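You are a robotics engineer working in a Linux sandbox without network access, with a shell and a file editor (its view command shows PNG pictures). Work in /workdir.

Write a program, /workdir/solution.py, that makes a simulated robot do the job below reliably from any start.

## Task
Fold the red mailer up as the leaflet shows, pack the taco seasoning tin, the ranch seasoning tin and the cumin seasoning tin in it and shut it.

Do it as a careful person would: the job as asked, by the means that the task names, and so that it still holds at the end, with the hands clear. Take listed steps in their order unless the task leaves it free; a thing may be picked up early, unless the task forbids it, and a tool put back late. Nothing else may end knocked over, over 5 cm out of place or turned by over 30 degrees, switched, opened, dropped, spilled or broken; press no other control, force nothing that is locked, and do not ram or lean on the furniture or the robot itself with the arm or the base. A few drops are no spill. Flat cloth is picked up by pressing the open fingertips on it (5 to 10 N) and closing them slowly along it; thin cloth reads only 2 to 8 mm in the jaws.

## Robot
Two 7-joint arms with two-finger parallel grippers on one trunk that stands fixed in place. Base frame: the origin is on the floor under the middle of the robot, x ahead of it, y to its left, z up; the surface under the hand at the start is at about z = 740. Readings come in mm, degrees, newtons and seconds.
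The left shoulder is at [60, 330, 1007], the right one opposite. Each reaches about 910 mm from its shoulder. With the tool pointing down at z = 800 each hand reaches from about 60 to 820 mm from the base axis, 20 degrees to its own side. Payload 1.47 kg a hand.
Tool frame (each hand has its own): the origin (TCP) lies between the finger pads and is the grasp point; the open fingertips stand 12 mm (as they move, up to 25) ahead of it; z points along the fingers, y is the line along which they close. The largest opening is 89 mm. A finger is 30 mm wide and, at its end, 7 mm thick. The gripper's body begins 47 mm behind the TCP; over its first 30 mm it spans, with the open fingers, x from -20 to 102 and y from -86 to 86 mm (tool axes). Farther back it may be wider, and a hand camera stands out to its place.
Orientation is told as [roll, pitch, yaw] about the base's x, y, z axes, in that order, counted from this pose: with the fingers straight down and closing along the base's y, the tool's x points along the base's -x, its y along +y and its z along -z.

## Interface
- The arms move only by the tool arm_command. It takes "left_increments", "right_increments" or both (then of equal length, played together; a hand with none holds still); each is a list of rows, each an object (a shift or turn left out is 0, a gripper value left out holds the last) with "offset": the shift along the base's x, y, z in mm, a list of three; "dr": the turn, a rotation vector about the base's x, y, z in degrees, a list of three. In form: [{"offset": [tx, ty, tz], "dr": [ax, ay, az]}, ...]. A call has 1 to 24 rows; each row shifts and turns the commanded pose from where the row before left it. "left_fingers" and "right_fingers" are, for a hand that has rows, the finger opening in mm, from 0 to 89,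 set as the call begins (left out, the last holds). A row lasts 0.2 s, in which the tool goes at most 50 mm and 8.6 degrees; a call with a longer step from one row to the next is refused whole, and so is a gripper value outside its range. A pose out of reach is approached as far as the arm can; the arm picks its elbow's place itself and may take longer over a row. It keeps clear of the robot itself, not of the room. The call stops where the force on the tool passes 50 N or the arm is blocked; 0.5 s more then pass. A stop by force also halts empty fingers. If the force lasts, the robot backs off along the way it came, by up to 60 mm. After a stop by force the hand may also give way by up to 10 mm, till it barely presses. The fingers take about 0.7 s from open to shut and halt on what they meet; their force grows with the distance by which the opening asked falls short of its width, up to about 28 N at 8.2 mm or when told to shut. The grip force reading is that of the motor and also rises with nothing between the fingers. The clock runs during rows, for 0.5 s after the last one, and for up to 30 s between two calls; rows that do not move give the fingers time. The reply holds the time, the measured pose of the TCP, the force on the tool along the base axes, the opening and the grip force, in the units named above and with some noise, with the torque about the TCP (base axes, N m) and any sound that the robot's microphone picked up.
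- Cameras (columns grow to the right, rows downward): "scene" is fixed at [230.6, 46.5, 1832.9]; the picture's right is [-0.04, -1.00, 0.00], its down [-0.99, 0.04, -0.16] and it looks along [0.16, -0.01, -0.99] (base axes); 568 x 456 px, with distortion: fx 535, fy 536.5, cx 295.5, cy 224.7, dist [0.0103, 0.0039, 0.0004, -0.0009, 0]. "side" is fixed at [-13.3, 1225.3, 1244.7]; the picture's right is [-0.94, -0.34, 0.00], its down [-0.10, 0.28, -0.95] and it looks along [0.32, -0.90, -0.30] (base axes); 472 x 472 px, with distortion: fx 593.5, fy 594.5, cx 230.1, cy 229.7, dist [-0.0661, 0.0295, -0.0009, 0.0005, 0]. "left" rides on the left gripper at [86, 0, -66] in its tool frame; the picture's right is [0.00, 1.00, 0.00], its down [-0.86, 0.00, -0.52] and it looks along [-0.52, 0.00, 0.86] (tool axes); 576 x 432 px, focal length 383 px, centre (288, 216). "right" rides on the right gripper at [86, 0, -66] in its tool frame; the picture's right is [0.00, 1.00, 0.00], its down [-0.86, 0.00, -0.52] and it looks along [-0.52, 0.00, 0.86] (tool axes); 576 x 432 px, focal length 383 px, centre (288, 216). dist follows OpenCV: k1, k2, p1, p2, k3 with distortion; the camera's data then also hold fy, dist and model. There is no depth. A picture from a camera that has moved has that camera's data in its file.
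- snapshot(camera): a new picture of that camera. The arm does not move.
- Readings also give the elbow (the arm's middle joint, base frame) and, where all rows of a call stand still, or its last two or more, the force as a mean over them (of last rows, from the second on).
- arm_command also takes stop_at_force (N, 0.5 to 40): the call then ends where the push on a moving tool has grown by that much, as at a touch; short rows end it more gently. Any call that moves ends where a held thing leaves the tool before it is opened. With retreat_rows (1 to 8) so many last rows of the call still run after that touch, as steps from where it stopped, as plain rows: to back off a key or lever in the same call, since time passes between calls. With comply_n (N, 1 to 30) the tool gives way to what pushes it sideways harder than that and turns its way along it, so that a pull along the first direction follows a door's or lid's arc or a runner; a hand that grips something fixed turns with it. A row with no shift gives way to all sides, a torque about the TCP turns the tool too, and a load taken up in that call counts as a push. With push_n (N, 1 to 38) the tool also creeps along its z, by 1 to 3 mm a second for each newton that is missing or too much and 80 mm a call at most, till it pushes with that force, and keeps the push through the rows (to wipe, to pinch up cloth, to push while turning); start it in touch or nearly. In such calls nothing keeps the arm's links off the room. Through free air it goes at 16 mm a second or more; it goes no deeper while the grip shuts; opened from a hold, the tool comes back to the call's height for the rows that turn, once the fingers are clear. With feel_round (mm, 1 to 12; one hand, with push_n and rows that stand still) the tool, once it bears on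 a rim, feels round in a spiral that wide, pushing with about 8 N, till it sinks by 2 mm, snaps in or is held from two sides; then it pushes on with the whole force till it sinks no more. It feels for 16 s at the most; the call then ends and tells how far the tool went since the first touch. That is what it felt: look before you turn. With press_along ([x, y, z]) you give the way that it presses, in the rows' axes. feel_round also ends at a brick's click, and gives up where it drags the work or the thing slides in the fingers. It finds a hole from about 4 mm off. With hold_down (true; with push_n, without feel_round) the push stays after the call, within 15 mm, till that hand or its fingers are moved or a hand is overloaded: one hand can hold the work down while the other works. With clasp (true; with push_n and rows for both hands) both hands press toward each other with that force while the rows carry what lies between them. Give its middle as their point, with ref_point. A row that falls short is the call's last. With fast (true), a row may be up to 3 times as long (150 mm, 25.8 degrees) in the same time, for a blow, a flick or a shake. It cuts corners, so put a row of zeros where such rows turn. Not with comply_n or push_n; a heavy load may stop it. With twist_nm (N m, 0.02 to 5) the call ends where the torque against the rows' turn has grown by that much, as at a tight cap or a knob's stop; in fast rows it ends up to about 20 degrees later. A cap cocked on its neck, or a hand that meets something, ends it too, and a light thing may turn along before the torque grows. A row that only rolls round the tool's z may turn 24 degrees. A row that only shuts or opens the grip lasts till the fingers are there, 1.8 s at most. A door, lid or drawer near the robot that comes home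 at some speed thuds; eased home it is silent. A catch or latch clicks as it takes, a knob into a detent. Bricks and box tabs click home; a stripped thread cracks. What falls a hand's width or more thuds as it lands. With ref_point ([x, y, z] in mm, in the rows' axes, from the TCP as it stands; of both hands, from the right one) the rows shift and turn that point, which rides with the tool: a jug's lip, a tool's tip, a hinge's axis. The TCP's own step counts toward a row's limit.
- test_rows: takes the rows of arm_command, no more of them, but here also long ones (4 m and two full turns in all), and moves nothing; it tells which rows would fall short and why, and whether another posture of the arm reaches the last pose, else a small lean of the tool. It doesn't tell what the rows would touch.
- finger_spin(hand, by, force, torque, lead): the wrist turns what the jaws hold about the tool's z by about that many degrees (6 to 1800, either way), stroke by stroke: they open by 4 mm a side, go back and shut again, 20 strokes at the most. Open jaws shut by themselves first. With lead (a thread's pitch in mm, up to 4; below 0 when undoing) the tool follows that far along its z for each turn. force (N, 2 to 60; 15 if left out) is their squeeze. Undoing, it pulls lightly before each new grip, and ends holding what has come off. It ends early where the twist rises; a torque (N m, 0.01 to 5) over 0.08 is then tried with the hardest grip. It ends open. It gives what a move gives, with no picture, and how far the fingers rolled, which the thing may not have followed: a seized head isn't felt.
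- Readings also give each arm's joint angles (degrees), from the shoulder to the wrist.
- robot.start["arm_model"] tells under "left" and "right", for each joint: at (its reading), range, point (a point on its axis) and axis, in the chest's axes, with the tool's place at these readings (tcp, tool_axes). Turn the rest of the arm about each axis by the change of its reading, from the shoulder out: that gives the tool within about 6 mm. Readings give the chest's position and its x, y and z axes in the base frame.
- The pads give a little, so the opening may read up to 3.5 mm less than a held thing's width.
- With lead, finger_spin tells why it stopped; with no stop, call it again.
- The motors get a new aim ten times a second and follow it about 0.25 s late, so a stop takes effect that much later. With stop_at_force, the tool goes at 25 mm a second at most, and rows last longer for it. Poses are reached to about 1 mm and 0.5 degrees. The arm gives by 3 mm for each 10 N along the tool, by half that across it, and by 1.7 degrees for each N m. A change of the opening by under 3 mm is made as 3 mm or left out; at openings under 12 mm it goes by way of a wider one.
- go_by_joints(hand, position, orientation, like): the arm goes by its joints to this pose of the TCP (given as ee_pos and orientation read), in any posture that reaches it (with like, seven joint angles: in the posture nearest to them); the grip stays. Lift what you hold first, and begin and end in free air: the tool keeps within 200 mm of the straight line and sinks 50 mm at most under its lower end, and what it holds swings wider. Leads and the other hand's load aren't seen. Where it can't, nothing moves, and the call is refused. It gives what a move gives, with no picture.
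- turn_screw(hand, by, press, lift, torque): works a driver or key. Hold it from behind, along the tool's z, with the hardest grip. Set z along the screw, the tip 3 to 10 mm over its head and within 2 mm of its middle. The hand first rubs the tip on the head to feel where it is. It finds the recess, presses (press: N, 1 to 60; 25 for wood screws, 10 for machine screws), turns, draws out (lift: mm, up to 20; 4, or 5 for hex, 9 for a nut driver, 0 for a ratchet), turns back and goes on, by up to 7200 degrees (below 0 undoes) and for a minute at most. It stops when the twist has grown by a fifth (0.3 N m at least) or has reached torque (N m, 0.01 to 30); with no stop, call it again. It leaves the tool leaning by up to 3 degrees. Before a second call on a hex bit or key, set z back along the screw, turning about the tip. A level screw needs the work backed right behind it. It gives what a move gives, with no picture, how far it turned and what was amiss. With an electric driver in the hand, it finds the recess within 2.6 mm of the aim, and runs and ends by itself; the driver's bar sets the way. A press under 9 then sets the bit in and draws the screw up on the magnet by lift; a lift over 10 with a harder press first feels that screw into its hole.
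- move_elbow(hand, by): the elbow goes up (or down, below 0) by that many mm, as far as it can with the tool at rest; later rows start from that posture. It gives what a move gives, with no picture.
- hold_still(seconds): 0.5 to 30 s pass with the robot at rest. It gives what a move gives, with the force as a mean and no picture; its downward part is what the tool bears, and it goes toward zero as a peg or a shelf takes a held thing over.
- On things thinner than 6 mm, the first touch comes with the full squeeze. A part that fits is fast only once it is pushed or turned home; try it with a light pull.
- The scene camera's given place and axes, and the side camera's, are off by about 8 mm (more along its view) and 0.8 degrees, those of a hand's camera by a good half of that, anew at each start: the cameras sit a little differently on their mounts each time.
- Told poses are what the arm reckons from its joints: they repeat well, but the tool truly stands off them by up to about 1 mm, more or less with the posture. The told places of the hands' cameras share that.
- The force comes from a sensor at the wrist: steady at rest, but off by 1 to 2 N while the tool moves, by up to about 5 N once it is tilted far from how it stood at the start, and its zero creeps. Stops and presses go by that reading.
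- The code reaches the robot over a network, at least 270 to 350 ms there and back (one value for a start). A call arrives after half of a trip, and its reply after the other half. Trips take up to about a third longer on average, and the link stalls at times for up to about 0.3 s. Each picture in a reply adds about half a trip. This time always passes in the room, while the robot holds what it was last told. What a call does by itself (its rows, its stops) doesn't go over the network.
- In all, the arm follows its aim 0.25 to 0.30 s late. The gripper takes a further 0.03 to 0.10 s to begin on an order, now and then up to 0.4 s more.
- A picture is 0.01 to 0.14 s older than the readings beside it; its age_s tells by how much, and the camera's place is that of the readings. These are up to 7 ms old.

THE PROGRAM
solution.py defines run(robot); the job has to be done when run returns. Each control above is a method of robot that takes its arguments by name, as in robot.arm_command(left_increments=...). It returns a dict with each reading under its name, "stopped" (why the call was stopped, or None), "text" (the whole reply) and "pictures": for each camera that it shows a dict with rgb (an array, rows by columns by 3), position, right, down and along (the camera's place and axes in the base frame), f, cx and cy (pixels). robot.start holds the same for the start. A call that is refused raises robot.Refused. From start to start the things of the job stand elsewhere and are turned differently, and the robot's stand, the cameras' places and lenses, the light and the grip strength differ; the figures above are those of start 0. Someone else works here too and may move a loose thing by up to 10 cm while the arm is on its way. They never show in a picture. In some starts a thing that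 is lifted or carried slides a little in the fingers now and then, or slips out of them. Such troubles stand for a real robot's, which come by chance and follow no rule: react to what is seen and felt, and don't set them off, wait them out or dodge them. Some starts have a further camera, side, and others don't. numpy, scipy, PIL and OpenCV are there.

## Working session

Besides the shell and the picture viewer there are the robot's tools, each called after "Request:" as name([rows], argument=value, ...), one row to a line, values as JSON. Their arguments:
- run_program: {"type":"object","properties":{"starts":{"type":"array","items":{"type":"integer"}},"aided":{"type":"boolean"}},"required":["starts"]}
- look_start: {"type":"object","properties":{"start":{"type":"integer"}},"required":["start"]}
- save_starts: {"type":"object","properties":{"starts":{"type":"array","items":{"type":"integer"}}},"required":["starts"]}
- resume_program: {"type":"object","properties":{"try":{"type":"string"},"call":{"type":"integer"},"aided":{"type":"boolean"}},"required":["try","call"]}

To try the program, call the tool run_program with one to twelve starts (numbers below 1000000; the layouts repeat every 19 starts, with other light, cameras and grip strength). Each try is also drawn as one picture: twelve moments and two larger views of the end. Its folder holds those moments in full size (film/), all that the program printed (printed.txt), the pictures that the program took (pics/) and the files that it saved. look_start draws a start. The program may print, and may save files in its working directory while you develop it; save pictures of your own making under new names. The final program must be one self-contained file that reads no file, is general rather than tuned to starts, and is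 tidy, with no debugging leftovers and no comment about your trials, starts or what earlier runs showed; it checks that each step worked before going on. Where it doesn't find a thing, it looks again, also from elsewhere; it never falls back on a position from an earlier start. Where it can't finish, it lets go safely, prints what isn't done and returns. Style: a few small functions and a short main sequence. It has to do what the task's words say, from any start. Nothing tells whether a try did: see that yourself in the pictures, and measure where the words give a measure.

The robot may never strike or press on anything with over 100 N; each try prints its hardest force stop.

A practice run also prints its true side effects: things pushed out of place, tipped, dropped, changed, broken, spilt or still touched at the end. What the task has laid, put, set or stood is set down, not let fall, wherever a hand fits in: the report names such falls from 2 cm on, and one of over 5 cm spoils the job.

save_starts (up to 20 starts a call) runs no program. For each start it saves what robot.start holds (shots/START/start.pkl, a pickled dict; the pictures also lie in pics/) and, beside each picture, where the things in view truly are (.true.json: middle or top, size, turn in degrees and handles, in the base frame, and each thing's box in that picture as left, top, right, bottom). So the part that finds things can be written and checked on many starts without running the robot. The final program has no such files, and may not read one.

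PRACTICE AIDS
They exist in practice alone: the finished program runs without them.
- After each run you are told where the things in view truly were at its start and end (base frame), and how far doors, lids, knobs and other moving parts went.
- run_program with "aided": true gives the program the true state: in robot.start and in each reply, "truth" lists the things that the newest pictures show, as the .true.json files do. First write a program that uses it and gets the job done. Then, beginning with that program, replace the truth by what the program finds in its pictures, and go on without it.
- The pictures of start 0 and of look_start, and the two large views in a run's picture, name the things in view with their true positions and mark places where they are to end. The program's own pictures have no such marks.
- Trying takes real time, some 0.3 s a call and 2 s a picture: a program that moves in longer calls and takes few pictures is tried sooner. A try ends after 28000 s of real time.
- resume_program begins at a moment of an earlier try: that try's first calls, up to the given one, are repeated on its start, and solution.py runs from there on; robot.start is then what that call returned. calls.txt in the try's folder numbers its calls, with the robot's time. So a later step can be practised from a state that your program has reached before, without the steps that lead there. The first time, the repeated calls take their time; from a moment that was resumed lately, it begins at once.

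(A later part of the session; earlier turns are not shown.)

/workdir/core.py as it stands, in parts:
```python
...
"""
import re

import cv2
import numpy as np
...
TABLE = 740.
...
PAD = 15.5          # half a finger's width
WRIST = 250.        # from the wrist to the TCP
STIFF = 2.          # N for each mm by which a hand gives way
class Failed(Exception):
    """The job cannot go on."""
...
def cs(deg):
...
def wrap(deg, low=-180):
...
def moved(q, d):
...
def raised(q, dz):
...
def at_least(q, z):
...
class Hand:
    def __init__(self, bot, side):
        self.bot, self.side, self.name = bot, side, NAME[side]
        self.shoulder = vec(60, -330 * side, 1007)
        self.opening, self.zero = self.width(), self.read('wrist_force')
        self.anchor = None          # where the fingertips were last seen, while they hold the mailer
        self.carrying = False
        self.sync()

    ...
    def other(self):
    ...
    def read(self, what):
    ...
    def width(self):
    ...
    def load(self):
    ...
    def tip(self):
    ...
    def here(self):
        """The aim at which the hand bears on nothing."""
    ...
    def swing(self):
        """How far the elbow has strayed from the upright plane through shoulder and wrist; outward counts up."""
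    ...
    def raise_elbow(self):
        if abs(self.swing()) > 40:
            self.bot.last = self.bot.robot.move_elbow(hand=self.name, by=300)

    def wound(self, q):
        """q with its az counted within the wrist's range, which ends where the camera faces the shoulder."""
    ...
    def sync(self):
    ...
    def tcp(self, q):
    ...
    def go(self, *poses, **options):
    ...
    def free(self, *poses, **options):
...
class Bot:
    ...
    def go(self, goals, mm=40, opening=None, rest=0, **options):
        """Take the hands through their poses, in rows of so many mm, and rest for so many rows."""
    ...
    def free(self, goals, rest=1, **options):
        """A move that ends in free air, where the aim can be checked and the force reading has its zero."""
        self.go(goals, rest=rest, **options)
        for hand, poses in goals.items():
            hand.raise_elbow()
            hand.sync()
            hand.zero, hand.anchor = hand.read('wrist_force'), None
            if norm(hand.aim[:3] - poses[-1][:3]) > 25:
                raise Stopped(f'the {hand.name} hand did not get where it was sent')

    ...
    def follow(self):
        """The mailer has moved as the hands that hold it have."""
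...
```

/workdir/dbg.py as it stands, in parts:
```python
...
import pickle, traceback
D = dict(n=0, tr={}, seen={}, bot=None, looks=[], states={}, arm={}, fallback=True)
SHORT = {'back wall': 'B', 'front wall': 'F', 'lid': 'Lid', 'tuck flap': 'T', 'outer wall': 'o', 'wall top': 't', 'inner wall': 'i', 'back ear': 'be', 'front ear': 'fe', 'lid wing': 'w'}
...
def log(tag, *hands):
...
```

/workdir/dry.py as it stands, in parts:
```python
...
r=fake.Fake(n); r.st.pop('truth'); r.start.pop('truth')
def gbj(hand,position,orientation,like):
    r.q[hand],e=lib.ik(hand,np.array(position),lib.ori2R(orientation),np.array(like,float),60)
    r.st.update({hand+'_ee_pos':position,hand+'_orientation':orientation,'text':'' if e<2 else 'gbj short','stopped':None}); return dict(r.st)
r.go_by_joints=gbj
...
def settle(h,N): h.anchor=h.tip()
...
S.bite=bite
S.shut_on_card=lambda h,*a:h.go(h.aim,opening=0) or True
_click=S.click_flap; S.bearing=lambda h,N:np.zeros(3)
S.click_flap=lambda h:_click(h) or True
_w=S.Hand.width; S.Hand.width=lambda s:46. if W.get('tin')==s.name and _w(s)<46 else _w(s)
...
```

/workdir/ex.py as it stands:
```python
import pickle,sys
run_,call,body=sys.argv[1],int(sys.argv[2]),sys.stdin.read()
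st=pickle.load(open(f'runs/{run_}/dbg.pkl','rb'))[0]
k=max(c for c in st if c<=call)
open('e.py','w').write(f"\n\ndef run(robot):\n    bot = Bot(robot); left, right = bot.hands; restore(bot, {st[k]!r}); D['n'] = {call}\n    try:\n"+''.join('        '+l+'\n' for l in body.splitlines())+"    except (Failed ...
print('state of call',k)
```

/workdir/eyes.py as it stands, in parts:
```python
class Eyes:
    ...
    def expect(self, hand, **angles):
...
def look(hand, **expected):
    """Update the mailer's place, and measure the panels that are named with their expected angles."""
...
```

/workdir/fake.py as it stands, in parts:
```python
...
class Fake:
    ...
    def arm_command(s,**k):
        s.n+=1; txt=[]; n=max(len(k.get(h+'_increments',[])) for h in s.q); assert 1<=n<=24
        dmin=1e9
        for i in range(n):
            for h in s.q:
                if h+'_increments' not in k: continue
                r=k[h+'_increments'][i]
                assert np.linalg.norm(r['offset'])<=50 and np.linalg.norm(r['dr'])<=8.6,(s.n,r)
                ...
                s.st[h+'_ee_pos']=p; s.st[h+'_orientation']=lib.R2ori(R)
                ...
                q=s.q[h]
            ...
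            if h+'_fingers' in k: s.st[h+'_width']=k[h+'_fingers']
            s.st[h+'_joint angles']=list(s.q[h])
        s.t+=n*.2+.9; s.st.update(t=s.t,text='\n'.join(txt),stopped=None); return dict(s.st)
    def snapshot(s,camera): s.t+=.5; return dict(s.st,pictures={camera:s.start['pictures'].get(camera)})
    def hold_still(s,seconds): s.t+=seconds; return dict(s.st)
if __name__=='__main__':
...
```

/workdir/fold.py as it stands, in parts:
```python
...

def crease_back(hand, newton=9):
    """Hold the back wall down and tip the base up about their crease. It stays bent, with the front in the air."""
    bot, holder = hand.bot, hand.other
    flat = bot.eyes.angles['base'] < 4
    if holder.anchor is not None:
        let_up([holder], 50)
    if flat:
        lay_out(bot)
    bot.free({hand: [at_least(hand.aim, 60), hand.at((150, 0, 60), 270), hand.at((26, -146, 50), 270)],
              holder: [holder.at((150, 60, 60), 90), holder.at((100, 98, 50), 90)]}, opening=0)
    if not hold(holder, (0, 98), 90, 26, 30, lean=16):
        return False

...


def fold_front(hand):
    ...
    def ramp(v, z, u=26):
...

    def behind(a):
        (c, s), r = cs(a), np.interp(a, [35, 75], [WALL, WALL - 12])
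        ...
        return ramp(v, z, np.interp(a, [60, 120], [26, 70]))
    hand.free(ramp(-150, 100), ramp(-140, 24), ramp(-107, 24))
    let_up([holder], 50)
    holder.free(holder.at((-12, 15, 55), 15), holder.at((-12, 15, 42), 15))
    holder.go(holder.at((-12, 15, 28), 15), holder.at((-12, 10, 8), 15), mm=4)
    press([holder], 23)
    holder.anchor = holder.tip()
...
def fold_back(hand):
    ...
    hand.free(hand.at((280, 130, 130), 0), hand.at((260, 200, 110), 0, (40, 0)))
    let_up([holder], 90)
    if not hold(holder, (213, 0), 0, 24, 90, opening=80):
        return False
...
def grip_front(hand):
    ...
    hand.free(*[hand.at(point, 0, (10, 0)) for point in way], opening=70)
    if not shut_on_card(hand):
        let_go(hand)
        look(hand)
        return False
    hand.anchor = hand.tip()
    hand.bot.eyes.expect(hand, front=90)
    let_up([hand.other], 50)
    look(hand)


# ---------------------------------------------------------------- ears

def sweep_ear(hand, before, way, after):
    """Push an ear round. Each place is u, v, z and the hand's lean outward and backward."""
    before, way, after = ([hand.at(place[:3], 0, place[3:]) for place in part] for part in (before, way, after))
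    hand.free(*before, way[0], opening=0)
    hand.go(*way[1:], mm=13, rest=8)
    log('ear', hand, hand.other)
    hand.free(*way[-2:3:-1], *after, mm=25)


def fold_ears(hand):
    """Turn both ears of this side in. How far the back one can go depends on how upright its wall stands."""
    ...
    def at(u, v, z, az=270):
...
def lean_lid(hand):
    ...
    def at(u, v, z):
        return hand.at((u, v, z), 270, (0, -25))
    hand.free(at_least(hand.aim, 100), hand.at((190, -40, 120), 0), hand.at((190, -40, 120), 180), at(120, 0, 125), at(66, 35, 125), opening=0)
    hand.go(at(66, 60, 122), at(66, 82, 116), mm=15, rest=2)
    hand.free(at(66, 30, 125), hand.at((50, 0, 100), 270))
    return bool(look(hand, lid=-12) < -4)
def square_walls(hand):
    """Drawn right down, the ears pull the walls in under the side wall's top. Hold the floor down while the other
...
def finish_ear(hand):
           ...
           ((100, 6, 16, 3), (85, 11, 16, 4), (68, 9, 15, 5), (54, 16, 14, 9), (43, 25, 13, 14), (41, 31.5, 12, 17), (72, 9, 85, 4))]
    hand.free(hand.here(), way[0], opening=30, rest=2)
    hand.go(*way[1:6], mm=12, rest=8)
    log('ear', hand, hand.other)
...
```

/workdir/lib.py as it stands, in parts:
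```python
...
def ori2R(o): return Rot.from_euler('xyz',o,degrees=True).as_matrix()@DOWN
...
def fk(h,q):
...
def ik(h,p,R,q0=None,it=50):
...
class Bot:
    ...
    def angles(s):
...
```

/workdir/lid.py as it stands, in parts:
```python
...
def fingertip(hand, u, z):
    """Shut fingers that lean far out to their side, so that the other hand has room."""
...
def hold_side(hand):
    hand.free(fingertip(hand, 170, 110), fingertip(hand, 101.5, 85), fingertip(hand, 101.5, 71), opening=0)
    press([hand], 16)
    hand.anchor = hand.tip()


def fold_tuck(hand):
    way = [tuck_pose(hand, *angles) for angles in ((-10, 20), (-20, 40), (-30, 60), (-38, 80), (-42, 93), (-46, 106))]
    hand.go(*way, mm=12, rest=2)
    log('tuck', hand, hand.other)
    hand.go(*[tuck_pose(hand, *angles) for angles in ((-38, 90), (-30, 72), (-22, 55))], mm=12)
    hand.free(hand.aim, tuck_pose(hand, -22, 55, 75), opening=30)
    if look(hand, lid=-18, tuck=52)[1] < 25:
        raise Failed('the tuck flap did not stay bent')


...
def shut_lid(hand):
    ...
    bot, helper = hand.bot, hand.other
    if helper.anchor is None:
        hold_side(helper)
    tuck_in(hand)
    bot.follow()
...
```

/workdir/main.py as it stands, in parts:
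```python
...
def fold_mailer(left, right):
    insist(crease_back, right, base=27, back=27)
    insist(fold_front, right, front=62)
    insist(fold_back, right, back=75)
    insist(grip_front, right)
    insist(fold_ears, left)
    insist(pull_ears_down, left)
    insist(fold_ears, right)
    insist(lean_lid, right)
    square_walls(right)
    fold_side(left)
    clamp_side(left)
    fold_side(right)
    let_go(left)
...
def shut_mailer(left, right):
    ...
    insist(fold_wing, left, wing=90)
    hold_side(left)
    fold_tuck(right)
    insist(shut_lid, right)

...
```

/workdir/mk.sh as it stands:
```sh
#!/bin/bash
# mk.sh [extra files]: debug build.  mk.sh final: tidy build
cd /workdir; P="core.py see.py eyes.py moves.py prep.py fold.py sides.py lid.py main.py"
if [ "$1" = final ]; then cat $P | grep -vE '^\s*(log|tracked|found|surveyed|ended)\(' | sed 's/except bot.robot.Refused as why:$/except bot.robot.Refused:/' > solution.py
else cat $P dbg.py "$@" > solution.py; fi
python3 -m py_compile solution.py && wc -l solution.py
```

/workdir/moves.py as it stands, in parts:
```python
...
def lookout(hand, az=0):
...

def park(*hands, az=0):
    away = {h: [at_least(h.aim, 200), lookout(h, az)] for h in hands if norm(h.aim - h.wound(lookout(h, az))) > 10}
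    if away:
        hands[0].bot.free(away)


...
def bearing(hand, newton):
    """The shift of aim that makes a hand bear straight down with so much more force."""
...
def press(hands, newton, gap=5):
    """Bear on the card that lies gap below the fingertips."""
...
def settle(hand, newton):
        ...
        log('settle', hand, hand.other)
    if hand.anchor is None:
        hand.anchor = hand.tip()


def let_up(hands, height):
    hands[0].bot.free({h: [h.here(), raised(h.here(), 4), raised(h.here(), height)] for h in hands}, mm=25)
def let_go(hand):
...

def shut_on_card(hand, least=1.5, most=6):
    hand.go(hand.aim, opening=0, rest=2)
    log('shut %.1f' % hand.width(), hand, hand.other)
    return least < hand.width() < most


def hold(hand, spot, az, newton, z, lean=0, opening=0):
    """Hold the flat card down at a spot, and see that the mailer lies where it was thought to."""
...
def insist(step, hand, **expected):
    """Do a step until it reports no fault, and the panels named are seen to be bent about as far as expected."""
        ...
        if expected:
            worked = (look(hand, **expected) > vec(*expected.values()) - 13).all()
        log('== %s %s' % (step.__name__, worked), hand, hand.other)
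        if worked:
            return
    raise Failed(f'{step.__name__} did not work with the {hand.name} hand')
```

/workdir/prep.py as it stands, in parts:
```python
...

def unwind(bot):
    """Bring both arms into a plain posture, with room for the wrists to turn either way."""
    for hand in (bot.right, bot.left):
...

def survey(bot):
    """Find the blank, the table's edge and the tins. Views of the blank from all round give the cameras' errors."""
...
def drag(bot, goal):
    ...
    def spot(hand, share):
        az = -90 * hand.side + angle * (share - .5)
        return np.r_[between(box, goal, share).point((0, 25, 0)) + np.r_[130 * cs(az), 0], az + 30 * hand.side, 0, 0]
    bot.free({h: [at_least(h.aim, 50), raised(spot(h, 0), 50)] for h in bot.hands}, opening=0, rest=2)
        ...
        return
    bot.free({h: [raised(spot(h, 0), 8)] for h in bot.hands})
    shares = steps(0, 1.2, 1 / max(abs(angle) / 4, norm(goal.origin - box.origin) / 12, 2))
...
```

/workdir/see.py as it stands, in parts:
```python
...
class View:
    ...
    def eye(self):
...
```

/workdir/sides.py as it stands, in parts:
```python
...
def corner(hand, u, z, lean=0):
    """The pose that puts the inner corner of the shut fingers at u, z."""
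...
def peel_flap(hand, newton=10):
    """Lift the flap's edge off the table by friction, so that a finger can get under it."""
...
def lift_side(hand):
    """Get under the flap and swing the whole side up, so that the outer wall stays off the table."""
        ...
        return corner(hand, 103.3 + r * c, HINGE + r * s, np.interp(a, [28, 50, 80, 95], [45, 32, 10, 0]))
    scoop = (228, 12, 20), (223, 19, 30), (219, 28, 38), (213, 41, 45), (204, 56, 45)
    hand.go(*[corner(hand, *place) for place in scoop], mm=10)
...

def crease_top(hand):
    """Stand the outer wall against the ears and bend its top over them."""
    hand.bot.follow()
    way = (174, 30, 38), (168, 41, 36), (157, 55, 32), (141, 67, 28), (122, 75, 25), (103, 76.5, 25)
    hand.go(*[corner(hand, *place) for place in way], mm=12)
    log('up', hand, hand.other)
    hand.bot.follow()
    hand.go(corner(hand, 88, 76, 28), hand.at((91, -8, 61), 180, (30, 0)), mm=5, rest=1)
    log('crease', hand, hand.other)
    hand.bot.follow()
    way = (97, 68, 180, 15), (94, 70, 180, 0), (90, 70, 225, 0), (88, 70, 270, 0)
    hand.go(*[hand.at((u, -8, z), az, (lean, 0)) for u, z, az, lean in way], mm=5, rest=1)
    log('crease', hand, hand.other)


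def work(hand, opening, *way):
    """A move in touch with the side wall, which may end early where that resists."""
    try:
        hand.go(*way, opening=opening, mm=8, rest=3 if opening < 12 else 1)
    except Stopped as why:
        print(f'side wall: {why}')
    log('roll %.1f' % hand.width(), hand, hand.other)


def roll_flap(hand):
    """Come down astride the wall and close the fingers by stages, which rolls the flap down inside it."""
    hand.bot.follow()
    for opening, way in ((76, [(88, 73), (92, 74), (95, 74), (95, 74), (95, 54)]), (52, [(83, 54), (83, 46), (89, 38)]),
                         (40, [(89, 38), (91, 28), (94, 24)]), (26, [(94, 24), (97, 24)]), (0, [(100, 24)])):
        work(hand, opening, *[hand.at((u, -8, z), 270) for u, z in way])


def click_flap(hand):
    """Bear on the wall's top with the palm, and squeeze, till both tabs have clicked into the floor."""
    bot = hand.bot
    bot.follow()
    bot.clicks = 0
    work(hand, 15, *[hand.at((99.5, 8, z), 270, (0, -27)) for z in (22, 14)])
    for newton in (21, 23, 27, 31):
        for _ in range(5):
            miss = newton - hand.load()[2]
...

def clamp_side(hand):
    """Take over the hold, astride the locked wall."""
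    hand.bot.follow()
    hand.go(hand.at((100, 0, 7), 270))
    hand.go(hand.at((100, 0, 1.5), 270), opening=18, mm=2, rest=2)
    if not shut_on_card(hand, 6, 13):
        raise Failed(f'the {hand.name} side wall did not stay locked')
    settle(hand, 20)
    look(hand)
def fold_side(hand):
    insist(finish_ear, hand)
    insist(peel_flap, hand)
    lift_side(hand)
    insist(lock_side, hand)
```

```bash
cd /workdir; python3 - <<'E'
import pickle
s=pickle.load(open('shots/0/start.pkl','rb'))
m=s['arm_model']['right']
print([j['range'] for j in m['joints']] if 'joints' in m else m)
E
for s in 1 2 5 7 13 16 17; do grep -h -o -E '[lr]q\([^)]*\)' runs/047_start$s/printed.txt | awk 'NR%12==1' | tr '\n' ' '; echo; done; grep -h TEXT runs/047_start{1,2,5,7,13,16,17}/printed.txt | grep -v -E 'held thing|click|passed its' | cut -c1-170 | head -20
```

```text
{'at': [28.93, 0.52, 4.46, 112.81, -0.04, 66.62, -146.6], 'range': [[-175.0, 175.0], [-116.0, 118.0], [-175.0, 175.0], [-3.0, 181.0], [-175.0, 175.0], [-95.0, 178.0], [-175.0, 175.0]], 'point': [[60.0, -330.0, 0.0], [60.0, -330.0, 0.0], [62.3, -328.7, 293.0], [106.2, -299.8, 292.5], [394.3, -109.8, 228.1], [394.3, -109.8, 228.1], [457.8, -67.9, 131.1]], 'axis': [[0.0, 0.0, 1.0], [-0.4838, 0.8752, 0.0], [0.0079, 0.0044, 1.0], [-0.5504, 0.8349, 0.0007], [0.7665, 0.5056, -0.396], [-0.5507, 0.8347, 0.0], [0.0008, 0.0005, -1.0]], 'slides': [False, False, False, False, False, False, False], 'tcp': [458.0, -67.8, -18.7], 'tool_axes': [[-1.0, -0.0003, -0.0008], [-0.0003, 1.0, 0.0005], [0.0008, 0.0005, -1.0]]}
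rq(-32,-28,90,162,-11,2,-108) 
rq(-56,-21,98,152,-46,4,-85) 
rq(-38,-32,108,158,7,2,-112) rq(54,14,-27,142,-73,5,-80) 
rq(-32,-29,92,162,0,2,-114) 
rq(32,13,2,142,-54,15,176) 
rq(-21,-32,100,165,10,3,-109) rq(78,15,-43,142,22,28,-167) rq(77,15,-43,142,22,28,-167) rq(77,15,-43,142,22,28,-167) 
rq(71,10,-32,149,-46,12,176) 
```

```bash
cd /workdir; mkdir -p old47; cp core.py see.py eyes.py moves.py prep.py fold.py sides.py lid.py main.py dbg.py old47/; python3 - <<'E'
def sub(f,a,b):
    s=open(f).read(); assert s.count(a)==1,(f,a,s.count(a)); open(f,'w').write(s.replace(a,b))
# posture
sub('core.py',"if abs(self.swing()) > 40:","if abs(self.swing()) > 60:")
sub('core.py',"        self.carrying = False\n","        self.gripping = self.carrying = False\n")
sub('core.py',"hand.zero, hand.anchor = hand.read('wrist_force'), None","hand.zero, hand.anchor, hand.gripping = hand.read('wrist_force'), None, False")
sub('moves.py','''def park(*hands, az=0):
    away = {h: [at_least(h.aim, 200), lookout(h, az)] for h in hands if norm(h.aim - h.wound(lookout(h, az))) > 10}
    if away:
        hands[0].bot.free(away)
''','''def unwind(hand, az):
    """Go to the lookout by the joints, into a plain posture with room for them to turn either way."""
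    bot, q = hand.bot, lookout(hand, az)
    try:
        bot.last = bot.robot.go_by_joints(hand=hand.name, position=hand.tcp(q)[0].tolist(), orientation=[0, 0, float(wrap(q[3] - 180))],
                                          like=[*PLAIN, wrap(90 - az)])
    except bot.robot.Refused as why:
        print(f'The {hand.name} arm keeps its posture: {why}')
    hand.sync()


def park(*hands, az=0):
    away = {h: [at_least(h.aim, 200), lookout(h, az)] for h in hands if norm(h.aim - h.wound(lookout(h, az))) > 10}
    if away:
        hands[0].bot.free(away)
    for hand in away:
        if np.abs(hand.read('joint angles')[:6] - PLAIN).max() > 50:
            unwind(hand, az)
''')
sub('core.py',"WRIST = 250. ","PLAIN = 0, -31, 0, 138, 0, 73          # joint angles with the elbow up\nWRIST = 250. ")
s=open('prep.py').read(); i=s.index('def unwind(bot):'); j=s.index('def survey(bot):'); open('prep.py','w').write(s[:i]+s[j:])
sub('main.py',"        unwind(bot)\n","        unwind(bot.right, 225)\n        unwind(bot.left, 225)\n")
# recovery
sub('moves.py','''    return least < hand.width() < most
''','''    hand.gripping = least < hand.width() < most
    return hand.gripping
''')
sub('moves.py','''            let_go(hand)
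            worked = False
''','''            back_off(hand)
            worked = False
''')
sub('moves.py','''def shut_on_card(''','''def back_off(hand):
    """Make way for a fresh start. The other hand stays only if it has a grip on the mailer."""
    hands = [hand] if hand.other.gripping else [hand, hand.other]
    for h in hands:
        with suppress(Stopped):
            let_go(h)
    park(*hands)
    look(hand)


def shut_on_card(''')
sub('core.py',"import re\n","import re\nfrom contextlib import suppress\n")
# leaning contacts
sub('prep.py',"az + 30 * hand.side, 0, 0]","az + 30 * hand.side, 9 * cs(az)]")
sub('prep.py',"bot.free({h: [raised(spot(h, 0), 8)] for h in bot.hands})","bot.free({h: [raised(spot(h, 0), 10.5)] for h in bot.hands})")
sub('fold.py','''    holder.free(holder.at((-12, 15, 55), 15), holder.at((-12, 15, 42), 15))
    holder.go(holder.at((-12, 15, 28), 15), holder.at((-12, 10, 8), 15), mm=4)
''','''    holder.free(over(15, 55), over(15, 44))
    holder.go(over(15, 30), over(10, 10), mm=4)
''')
sub('fold.py','''    def behind(a):''','''    def over(v, z):
        return holder.at((-16, v, z), 15, (7, 0))

    def behind(a):''')
sub('fold.py','''    hand.free(ramp(-150, 100), ramp(-140, 24), ramp(-107, 24))
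''','''    if holder.anchor is None and not hold_back_wall(holder):
        return False
    hand.free(ramp(-150, 110), ramp(-140, 24), ramp(-107, 24), opening=0)
''')
sub('fold.py','''def crease_back(''','''def hold_back_wall(hand):
    hand.free(hand.at((150, 60, 110), 90), hand.at((60, 98, 70), 90), opening=0)
    if hand.bot.eyes.angles['back'] > 10:
        hand.bot.eyes.expect(hand, base=hand.bot.eyes.angles['back'])
    return hold(hand, (0, 98), 90, 26, 50, lean=16)


def crease_back(''')
sub('fold.py','''    bot.free({hand: [at_least(hand.aim, 60), hand.at((150, 0, 60), 270), hand.at((26, -146, 50), 270)],
              holder: [holder.at((150, 60, 60), 90), holder.at((100, 98, 50), 90)]}, opening=0)
    if not hold(holder, (0, 98), 90, 26, 30, lean=16):
''','''    hand.free(at_least(hand.aim, 110), hand.at((150, -20, 110), 270), hand.at((60, -146, 110), 270), opening=0)
    if not hold_back_wall(holder):
''')
sub('fold.py',"hold(holder, (213, 0), 0, 24, 90, opening=80)","hold(holder, (210, 0), 0, 24, 90, lean=6, opening=80)")
sub('fold.py','''    let_up([holder], 90)
    if not hold(holder, (210''','''    if holder.anchor is not None:
        let_up([holder], 90)
    if not hold(holder, (210''')
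sub('fold.py','''at(120, 0, 125), at(66, 35, 125), opening=0)
    hand.go(at(66, 60, 122), at(66, 82, 116), mm=15, rest=2)
    hand.free(at(66, 30, 125), hand.at((50, 0, 100), 270))''','''at(120, 0, 150), at(45, 25, 168), opening=0)
    hand.go(at(45, 55, 166), at(45, 80, 158), at(45, 103, 147), mm=15, rest=2)
    hand.free(at(45, 75, 159), at(45, 25, 165), hand.at((50, 0, 100), 270))''')
E
grep -n "base" see.py | head; sed -n '/^class Shape/,/^class View/p' see.py
```

```text
15:    panels = {'base': (None, (0, HALF_V), (0, -1), [rect(-103.3, 103.3, -HALF_V, HALF_V)]),
16:              'front': ('base', (0, -HALF_V), (0, -1), [rect(-100, 100, -113, -HALF_V), rect(-100, -11, -124, -113), rect(11, 100, -124, -113)]),
17:              'back': ('base', (0, HALF_V), (0, 1), [rect(-100, 100, HALF_V, 124.8)]),
24:                                        ('wing', 'lid', 92, [wing]), ('wall', 'base', 103.3, [rect(103.3, 167.3, -62.8, 62.8)]),
class Shape:
    """The mailer as hinged panels. Its state is x, y, yaw and then each panel's angle."""

    def __init__(self):
        self.panels = cut_blank()
        self.names = list(self.panels)
        self.moves = np.eye(len(self.names), dtype=bool)
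        self.pieces, edges = [], []
        for k, (parent, _, _, pieces) in enumerate(self.panels.values()):
            if parent:
                self.moves[k] |= self.moves[self.names.index(parent)]
            for piece in pieces:
                corners = np.c_[piece, np.zeros(len(piece))]
                self.pieces.append((k, ConvexHull(np.r_[corners, corners + Z * CARD]).equations.round(6)))
                for a, b in zip(corners, np.roll(corners, 1, 0)):
                    n = int(norm(b - a) // 4) + 1
                    points = a + np.outer(np.arange(n) + .5, b - a) / n
                    edges += [np.r_[k, p + Z * z, unit(b - a), p + Z * (z - HINGE) - corners.mean(0)] for p in points for z in (0, CARD)]
        self.pieces = [(k, np.unique(planes, axis=0)) for k, planes in self.pieces]
        edges = np.array(edges)
        self.owner, self.edges = edges[:, 0].astype(int), edges[:, 1:].reshape(-1, 3, 3)

    def place(self, state):
        self.origin = vec(*state[:2], TABLE)
        frames, self.creases = {None: (turn(Z, state[2]), self.origin)}, []
        for (name, (parent, point, way, _)), angle in zip(self.panels.items(), state[3:]):
            (R, t), point, axis = frames[parent], vec(*point, HINGE), vec(way[1], -way[0], 0)
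            folded = R @ turn(axis, angle)
            frames[name] = folded, t + (R - folded) @ point
            self.creases.append((R @ point + t, R @ axis))
        self.R, self.t = (np.array([frames[name][i] for name in self.names]) for i in (0, 1))
        return self

    def covers(self, eye, rays):
        hit = np.zeros(len(rays), bool)
        for k, planes in self.pieces:
            normals = planes[:, :3] @ self.R[k].T
            rate = normals @ rays.T + 1e-12
            reach = (normals @ (self.t[k] - eye) - planes[:, 3])[:, None] / rate
            hit |= np.where(rate < 0, reach, 0).max(0) < np.where(rate > 0, reach, np.inf).min(0)
        return hit

    def outline(self, eye):
        """The points of the outline as seen from eye, their outward normals and their panels."""
        points, along, out = np.einsum('nij,nkj->kni', self.R[self.owner], self.edges)
        points = points + self.t[self.owner]
        normals = units(np.cross(points - eye, along))
        normals *= np.sign((normals * out).sum(1))[:, None]
        free = ~self.covers(eye, points + .1 * normals - eye)
        return points[free], normals[free], self.owner[free]

    def slopes(self, points, normals, owner):
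        """How far these points move along their normals for a unit of each part of the state."""
        swing = [np.cross(points - point, normals) @ axis for point, axis in [(self.origin, Z)] + self.creases]
        return np.c_[normals[:, :2], np.radians(swing).T * np.c_[np.ones(len(owner)), self.moves[owner]]]


# ---------------------------------------------------------------- pictures

class View:
```

```bash
cd /workdir; python3 - <<'E'
def sub(f,a,b):
    s=open(f).read(); assert s.count(a)==1,(f,a,s.count(a)); open(f,'w').write(s.replace(a,b))
sub('moves.py',"    park(*hands)\n    look(hand)\n","    park(*hands)\n")
sub('moves.py',"""- 13).all()
""","""- 13).all()
        elif not worked:
            look(hand)
""")
sub('fold.py',"""    if hand.bot.eyes.angles['back'] > 10:
        hand.bot.eyes.expect(hand, base=hand.bot.eyes.angles['back'])
""","""    hand.bot.eyes.expect(hand, base=hand.bot.eyes.angles['back'])
""")
sub('fold.py',"flat = bot.eyes.angles['base'] < 4","flat = bot.eyes.angles['back'] < 4")
sub('fold.py',"""        let_go(hand)
        look(hand)
        return False
    hand.anchor = hand.tip()
    hand.bot.eyes.expect(hand, front=90)
    let_up([hand.other], 50)
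""","""        let_go(hand)
        return False
    hand.anchor = hand.tip()
    hand.bot.eyes.expect(hand, front=90)
    let_up([hand.other], 50)
""")
sub('fold.py',"""    if not shut_on_card(hand):
        raise Failed('the ears were missed')
    settle(hand, 20)

""","""    if not shut_on_card(hand):
        return False
    settle(hand, 20)
    return bool((look(hand, front=89.5, back=89.5) > 85).all())


def stand_walls(hand):
    \"\"\"Turn the ears in and stand the front and back wall up. The hand then holds them so by the ears on its side.\"\"\"
    other, eyes = hand.other, hand.bot.eyes
    insist(grip_front, hand)
    insist(fold_ears, other)
    insist(pull_ears_down, other)
    insist(fold_ears, hand)
    if eyes.angles['lid'] > -6:
        insist(lean_lid, hand)
    if not square_walls(hand):
        let_go(other)
        back_off(hand)
        look(hand, front=62, back=72)
        return False

""")
sub('fold.py',"""    hand.free(hand.here(), way[0], opening=30, rest=2)
""","""    hand.free(hand.here(), *([] if hand.gripping else [raised(way[0], 80)]), way[0], opening=30, rest=2)
""")
sub('main.py',"""    insist(fold_front, right, front=62)
""","""    insist(fold_front, right, base=0, front=62)
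""")
sub('main.py',"""    insist(grip_front, right)
    insist(fold_ears, left)
    insist(pull_ears_down, left)
    insist(fold_ears, right)
    insist(lean_lid, right)
    square_walls(right)
""","""    insist(stand_walls, right)
""")
# sides
s=open('sides.py').read(); i=s.index('def crease_top'); j=s.index('def clamp_side')
s=s[:i]+'''def crease_top(hand):
    """Stand the outer wall against the ears and bend its top over them."""
    settle(hand.other, 20)
    hand.bot.follow()
    if hand.aim[2] > TABLE + 100:
        hand.free(hand.at((250, -8, 120), 180), corner(hand, 246, 45, 20), corner(hand, 205, 23, 37), opening=0)
    way = (174, 30, 38), (168, 41, 36), (157, 55, 32), (141, 67, 28), (122, 75, 25), (103, 76.5, 25)
    hand.go(*[corner(hand, *place) for place in way], mm=12)
    log('up', hand, hand.other)
    hand.bot.follow()
    hand.go(corner(hand, 88, 76, 28), hand.at((91, -8, 61), 180, (30, 0)), mm=5, rest=1)
    log('crease', hand, hand.other)
    hand.bot.follow()
    way = (97, 68, 180, 15), (94, 70, 180, 0), (90, 70, 225, 0), (88, 70, 270, 0)
    hand.go(*[hand.at((u, -8, z), az, (lean, 0)) for u, z, az, lean in way], mm=5, rest=1)
    log('crease', hand, hand.other)


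def astride(hand, u, z, lean=0):
    return hand.at((u, -8, z), 270, (0, lean))


def work(hand, opening, *way):
    """A move in touch with the side wall, which may end early where that resists."""
    try:
        hand.go(*way, opening=opening, mm=8, rest=3 if opening < 12 else 1)
    except Stopped as why:
        print(f'side wall: {why}')
        settle(hand.other, 20)
    log('roll %.1f' % hand.width(), hand, hand.other)


def roll_flap(hand):
    """Come down astride the wall and close the fingers by stages, which rolls the flap down inside it."""
    hand.bot.follow()
    if hand.aim[2] > TABLE + 100:
        hand.free(astride(hand, 114, 130), astride(hand, 114, 38), opening=89)
        first = 89, [(100, 40), (66, 54)]
    else:
        first = 76, [(88, 73), (92, 74), (95, 74), (95, 74), (95, 54)]
    for opening, way in (first, (52, [(83, 54), (83, 46), (89, 38)]), (40, [(89, 38), (91, 28), (94, 24), (94, 10)]),
                         (26, [(94, 10), (97, 10)]), (0, [(100, 10)])):
        work(hand, opening, *[astride(hand, *place) for place in way])
    for lean in (-12, 8):
        if hand.width() > 12:
            work(hand, 0, astride(hand, 100, 11, lean))


def click_flap(hand):
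    """Bear on the wall's top with the palm, and squeeze, till both tabs have clicked into the floor."""
    bot = hand.bot
    bot.follow()
    work(hand, 15, hand.aim, hand.aim, *[hand.at((99.5, 8, z), 270, (0, -27)) for z in (22, 14)])
    for newton in (21, 23, 27, 31):
        for _ in range(5):
            miss = newton - hand.load()[2]
            if miss < 3 or bot.clicks >= 2:
                break
            work(hand, 15, moved(hand.aim, bearing(hand, min(miss, 12)) * ([1, 1, 1] if hand.load()[2] > 6 else Z)))
        if bot.clicks < 2:
            work(hand, 0, hand.aim)
            work(hand, 15, hand.aim)
    hand.free(hand.here(), hand.at((100, 0, 30), 270), opening=22)


def lock_side(hand):
    hand.bot.clicks = 0
    roll_flap(hand)
    click_flap(hand)
    if hand.bot.clicks < 2:
        let_go(hand)
        return False
    hand.bot.eyes.expect(hand, wall=90, top=90, flap=90)


'''+s[j:]
s=s.replace("    insist(lock_side, hand)","    insist(crease_top, hand)\n    insist(lock_side, hand)")
open('sides.py','w').write(s)
E
./mk.sh; python3 dry.py 0 2>&1 | cut -c1-1500 | tail -30
```

```text
1515 solution.py
Traceback (most recent call last):
  File "/workdir/dry.py", line 42, in <module>
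    S.run(r); print('t=%.0f'%r.t)
    ~~~~~^^^
  File "/workdir/solution.py", line 1415, in run
    survey(bot)
    ~~~~~~^^^^^
  File "/workdir/solution.py", line 843, in survey
    bot.free({hand: [above.seen_by(hand).pose(*place) for place in way] for hand in bot.hands})
    ~~~~~~~~^^^^^^^^^^^^^^^^^^^^^^^^^^^^^^^^^^^^^^^^^^^^^^^^^^^^^^^^^^^^^^^^^^^^^^^^^^^^^^^^^^^
  File "/workdir/solution.py", line 247, in free
    hand.raise_elbow()
    ~~~~~~~~~~~~~~~~^^
  File "/workdir/solution.py", line 167, in raise_elbow
    self.bot.last = self.bot.robot.move_elbow(hand=self.name, by=300)
                    ~~~~~~~~~~~~~~~~~~~~~~~~~^^^^^^^^^^^^^^^^^^^^^^^^
  File "/workdir/solution.py", line 1443, in call
    r = getattr(s.r, name)(**k); D['t'] = r.get('t', D.get('t', 0))
        ~~~~~~~^^^^^^^^^^^
AttributeError: 'Fake' object has no attribute 'move_elbow'
```

```bash
cd /workdir; python3 - <<'E'
def sub(f,a,b):
    s=open(f).read(); assert s.count(a)==1,(f,a,s.count(a)); open(f,'w').write(s.replace(a,b))
sub('sides.py',"""    scoop = (228""","""    if not peel_flap(hand):
        return False
    scoop = (228""")
sub('sides.py',"""    insist(peel_flap, hand)
    lift_side(hand)
""","""    insist(lift_side, hand)
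""")
sub('sides.py',"""    hand.go(hand.at((100, 0, 7), 270))
""","""    hand.free(*[hand.at((100, 0, z), 270) for z in (hand.aim[2] - TABLE, 7)], opening=22)
""")
sub('sides.py',"""        raise Failed(f'the {hand.name} side wall did not stay locked')
""","""        let_go(hand)
        return False
""")
sub('main.py',"    clamp_side(left)\n","    insist(clamp_side, left)\n")
sub('main.py',"""    hold_side(left)
    fold_tuck(right)
""","""    insist(fold_tuck, right, lid=-18, tuck=50)
""")
sub('lid.py',"""def fold_tuck(hand):
""","""def fold_tuck(hand):
    if not hand.gripping:
        insist(pinch_tuck, hand)
    hold_side(hand.other)
""")
sub('lid.py',"""    if look(hand, lid=-18, tuck=52)[1] < 25:
        raise Failed('the tuck flap did not stay bent')
""","")
sub('lid.py',"""    hand.free(fingertip(hand, 170, 110), fingertip(hand, 101.5, 85), fingertip(hand, 101.5, 71), opening=0)
    press([hand], 16)
    hand.anchor = hand.tip()
""","""    if hand.anchor is None:
        hand.free(fingertip(hand, 170, 110), fingertip(hand, 101.5, 85), fingertip(hand, 101.5, 71), opening=0)
        press([hand], 16)
        hand.anchor = hand.tip()
""")
sub('lid.py',"""    if helper.anchor is None:
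        hold_side(helper)
""","""    hold_side(helper)
""")
sub('fake.py',"            s.st[h+'_joint angles']=list(s.q[h])\n","            s.st[h+'_joint angles']=list(s.q[h]); s.st[h+'_elbow']=lib.fk(h,s.q[h])[2][3]\n")
sub('fake.py',"    def hold_still(","""    def move_elbow(s,hand,by):
        p,R=np.array(s.st[hand+'_ee_pos']),lib.ori2R(s.st[hand+'_orientation']); q=s.q[hand]
        for _ in range(30):
            c=[lib.ik(hand,p,R,q+d*np.eye(7)[k],10) for k in (0,1,2) for d in (-6,6)]+[(q,0)]
            q2=max(c,key=lambda c:lib.fk(hand,c[0])[2][3][2]-100*(c[1]>1))[0]
            if q2 is q: break
            q=q2
        s.q[hand]=q; s.t+=1.5; s.st[hand+'_joint angles']=list(q); s.st[hand+'_elbow']=lib.fk(hand,q)[2][3]; print('^',end=''); return dict(s.st,text='')
    def hold_still(""")
sub('dry.py',"S.shut_on_card=lambda h,*a:h.go(h.aim,opening=0) or True","S.shut_on_card=lambda h,*a:h.go(h.aim,opening=0) or setattr(h,'gripping',True) or True")
sub('dry.py',"S.click_flap=lambda h:_click(h) or True","S.click_flap=lambda h:_click(h) or setattr(h.bot,'clicks',2)")
sub('dry.py',"r.st.update({hand+'_ee_pos':position,","print('gbj',end=' '); r.st.update({hand+'_joint angles':list(r.q[hand]),hand+'_elbow':lib.fk(hand,r.q[hand])[2][3],hand+'_ee_pos':position,")
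E
./mk.sh; for n in 0 6; do python3 dry.py $n 2>&1 | cut -c1-900 | tail -30; done
```

```text
1517 solution.py
gbj gbj taco [397. 313.] -> [585. 345.]; cumin [ 370. -227.] -> [ 370. -430.]; drag; drag; crease_back True 51 124; fold_front True 60 147; fold_back True 71 191; grip_front True 74 198; fold_ears True 80 218; pull_ears_down True 93 245;    TEXT 95 right near limit row 16 [375. -66. 775.] [ 42.   8.  -3. 149. -41.  15. 169.]
   TEXT 96 right near limit row 0 [383. -65. 775.] [ 57.   9. -18. 148. -51.  13. 175.]
fold_ears True 100 267; lean_lid True 104 283;    TEXT 105 arms 121 [[136, 270, 1289], [283, 156, 991], [342, 101, 898]] [[139, -245, 1281], [298, -73, 1020], [350, -17, 923]]
   TEXT 106 arms 120 [[136, 270, 1289], [283, 156, 991], [342, 101, 898]] [[141, -242, 1280], [298, -73, 1015], [350, -17, 918]]
   TEXT 107 arms 119 [[133, 273, 1290], [283, 156, 995], [342, 101, 902]] [[141, -242, 1280], [298, -73, 1015], [350, -17, 918]]
   TEXT 108 arms 120 [[134, 272, 1289], [283, 156, 993], [342, 101, 900]] [[141, -242, 1280], [298, -73, 1015], [350, -17, 918]]
   TEXT 109 arms 120 [[134, 272, 1289], [283, 156, 993], [342, 101, 900]] [[103, -283, 1298], [298, -73, 1095], [350, -17, 998]]
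stand_walls True 112 296; finish_ear True 115 305; lift_side True 122 325; crease_top True 125 335; lock_side True 160 387; clamp_side True 163 392; finish_ear True 166 400; lift_side True 173 420; crease_top True 176 430; lock_side True 211 483; taco [585. 345.] -> [376.  37.]; ranch [399. 408.] -> [375. -35.]; cumin [ 370. -430.] -> [331.   1.]; pinch_tuck True 255 596; fold_wing True 259 608; pinch_tuck True 268 630; fold_wing True 272 643; fold_tuck True 277 656; shut_lid True 290 695; The mailer is folded, packed and shut.
t=704
   TEXT 155 left near limit row 0 [444. 101. 776.] [ 28.  12.  -1. 142. -84.  11. -72.]
   TEXT 156 left near limit row 0 [444. 101. 776.] [ 28.  12.  -0. 142. -84.  12. -72.]
   TEXT 157 left near limit row 0 [444. 101. 776.] [ 28.  12.  -0. 142. -84.  12. -72.]
   TEXT 158 left near limit row 0 [445. 101. 776.] [ 28.  13.  -0. 142. -85.  12. -72.]
   TEXT 159 left near limit row 0 [444. 101. 776.] [ 28.  12.  -0. 142. -84.  12. -72.]
   TEXT 160 left near limit row 0 [444. 101. 776.] [ 28.  12.  -0. 142. -84.  12. -72.]
   TEXT 161 left near limit row 0 [444. 101. 776.] [ 28.  12.  -0. 142. -84.  12. -72.]
   TEXT 162 left near limit row 0 [444. 101. 776.] [ 28.  12.  -0. 142. -84.  12. -72.]
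   TEXT 163 left near limit row 0 [444. 101. 776.] [ 28.  12.  -0. 142. -84.  12. -72.]
   TEXT 164 left near limit row 0 [444. 101. 776.] [ 28.  12.  -0. 142. -84.  12. -72.]
   TEXT 165 left near limit row 0 [445. 101. 776.] [ 28.  13.  -0. 142. -85.  12. -72.]
   TEXT 166 left near limit row 0 [444. 101. 776.] [ 28.  12.   0. 142. -84.  12. -72.]
   TEXT 167 left near limit row 0 [444. 101. 776.] [ 28.  12.   0. 142. -84.  12. -72.]
   TEXT 168 left near limit row 0 [444. 101. 776.] [ 28.  12.   0. 142. -84.  12. -72.]
   TEXT 169 left near limit row 0 [444. 101. 776.] [ 28.  12.   0. 142. -84.  12. -72.]
   TEXT 170 left near limit row 0 [444. 101. 776.] [ 28.  12.   0. 142. -84.  12. -72.]
   TEXT 171 left near limit row 0 [444. 101. 776.] [ 28.  12.   0. 142. -84.  12. -72.]
   TEXT 172 left near limit row 0 [445. 101. 776.] [ 28.  13.  -0. 142. -85.  12. -72.]
   TEXT 173 left near limit row 0 [444. 101. 776.] [ 28.  12.   0. 142. -84.  12. -72.]
   TEXT 174 left near limit row 0 [444. 101. 776.] [ 28.  12.   0. 142. -84.  12. -72.]
   TEXT 175 left near limit row 0 [444. 101. 776.] [ 28.  12.   0. 142. -84.  12. -72.]
   TEXT 176 left near limit row 0 [444. 101. 776.] [ 28.  12.   0. 142. -84.  12. -72.]
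   TEXT 177 left near limit row 0 [444. 101. 776.] [ 28.  12.   0. 142. -84.  12. -72.]
   TEXT 178 left near limit row 0 [444. 101. 776.] [ 28.  12.   0. 142. -84.  12. -72.]
   TEXT 179 left near limit row 0 [445. 101. 776.] [ 28.  13.  -0. 142. -85.  12. -72.]
   TEXT 180 left near limit row 0 [444. 101. 776.] [ 28.  12.   0. 142. -84.  12. -72.]
   TEXT 181 left near limit row 0 [444. 101. 776.] [ 28.  12.   0. 142. -84.  12. -72.]
lock_side True 181 433; clamp_side True 184 437; finish_ear True 187 446; lift_side True 194 465; crease_top True 197 475;    TEXT 203 right near limit row 4 [438. -99. 782.] [  38.   10.   -8.  145.  -50.   12. -101.]
lock_side True 232 528; taco [465. 430.] -> [472.  37.]; ranch [560. 430.] -> [470. -35.]; cumin [ 465. -430.] -> [426.   2.]; pinch_tuck True 276 641; fold_wing True 280 653; pinch_tuck True 289 675; fold_wing True 293 688; fold_tuck True 298 701; shut_lid True 311 741; The mailer is folded, packed and shut.
t=749
```

```bash
cd /workdir; sed -i 's/fallback=True/fallback=False/' dbg.py; ./mk.sh
```

```text
1517 solution.py
```

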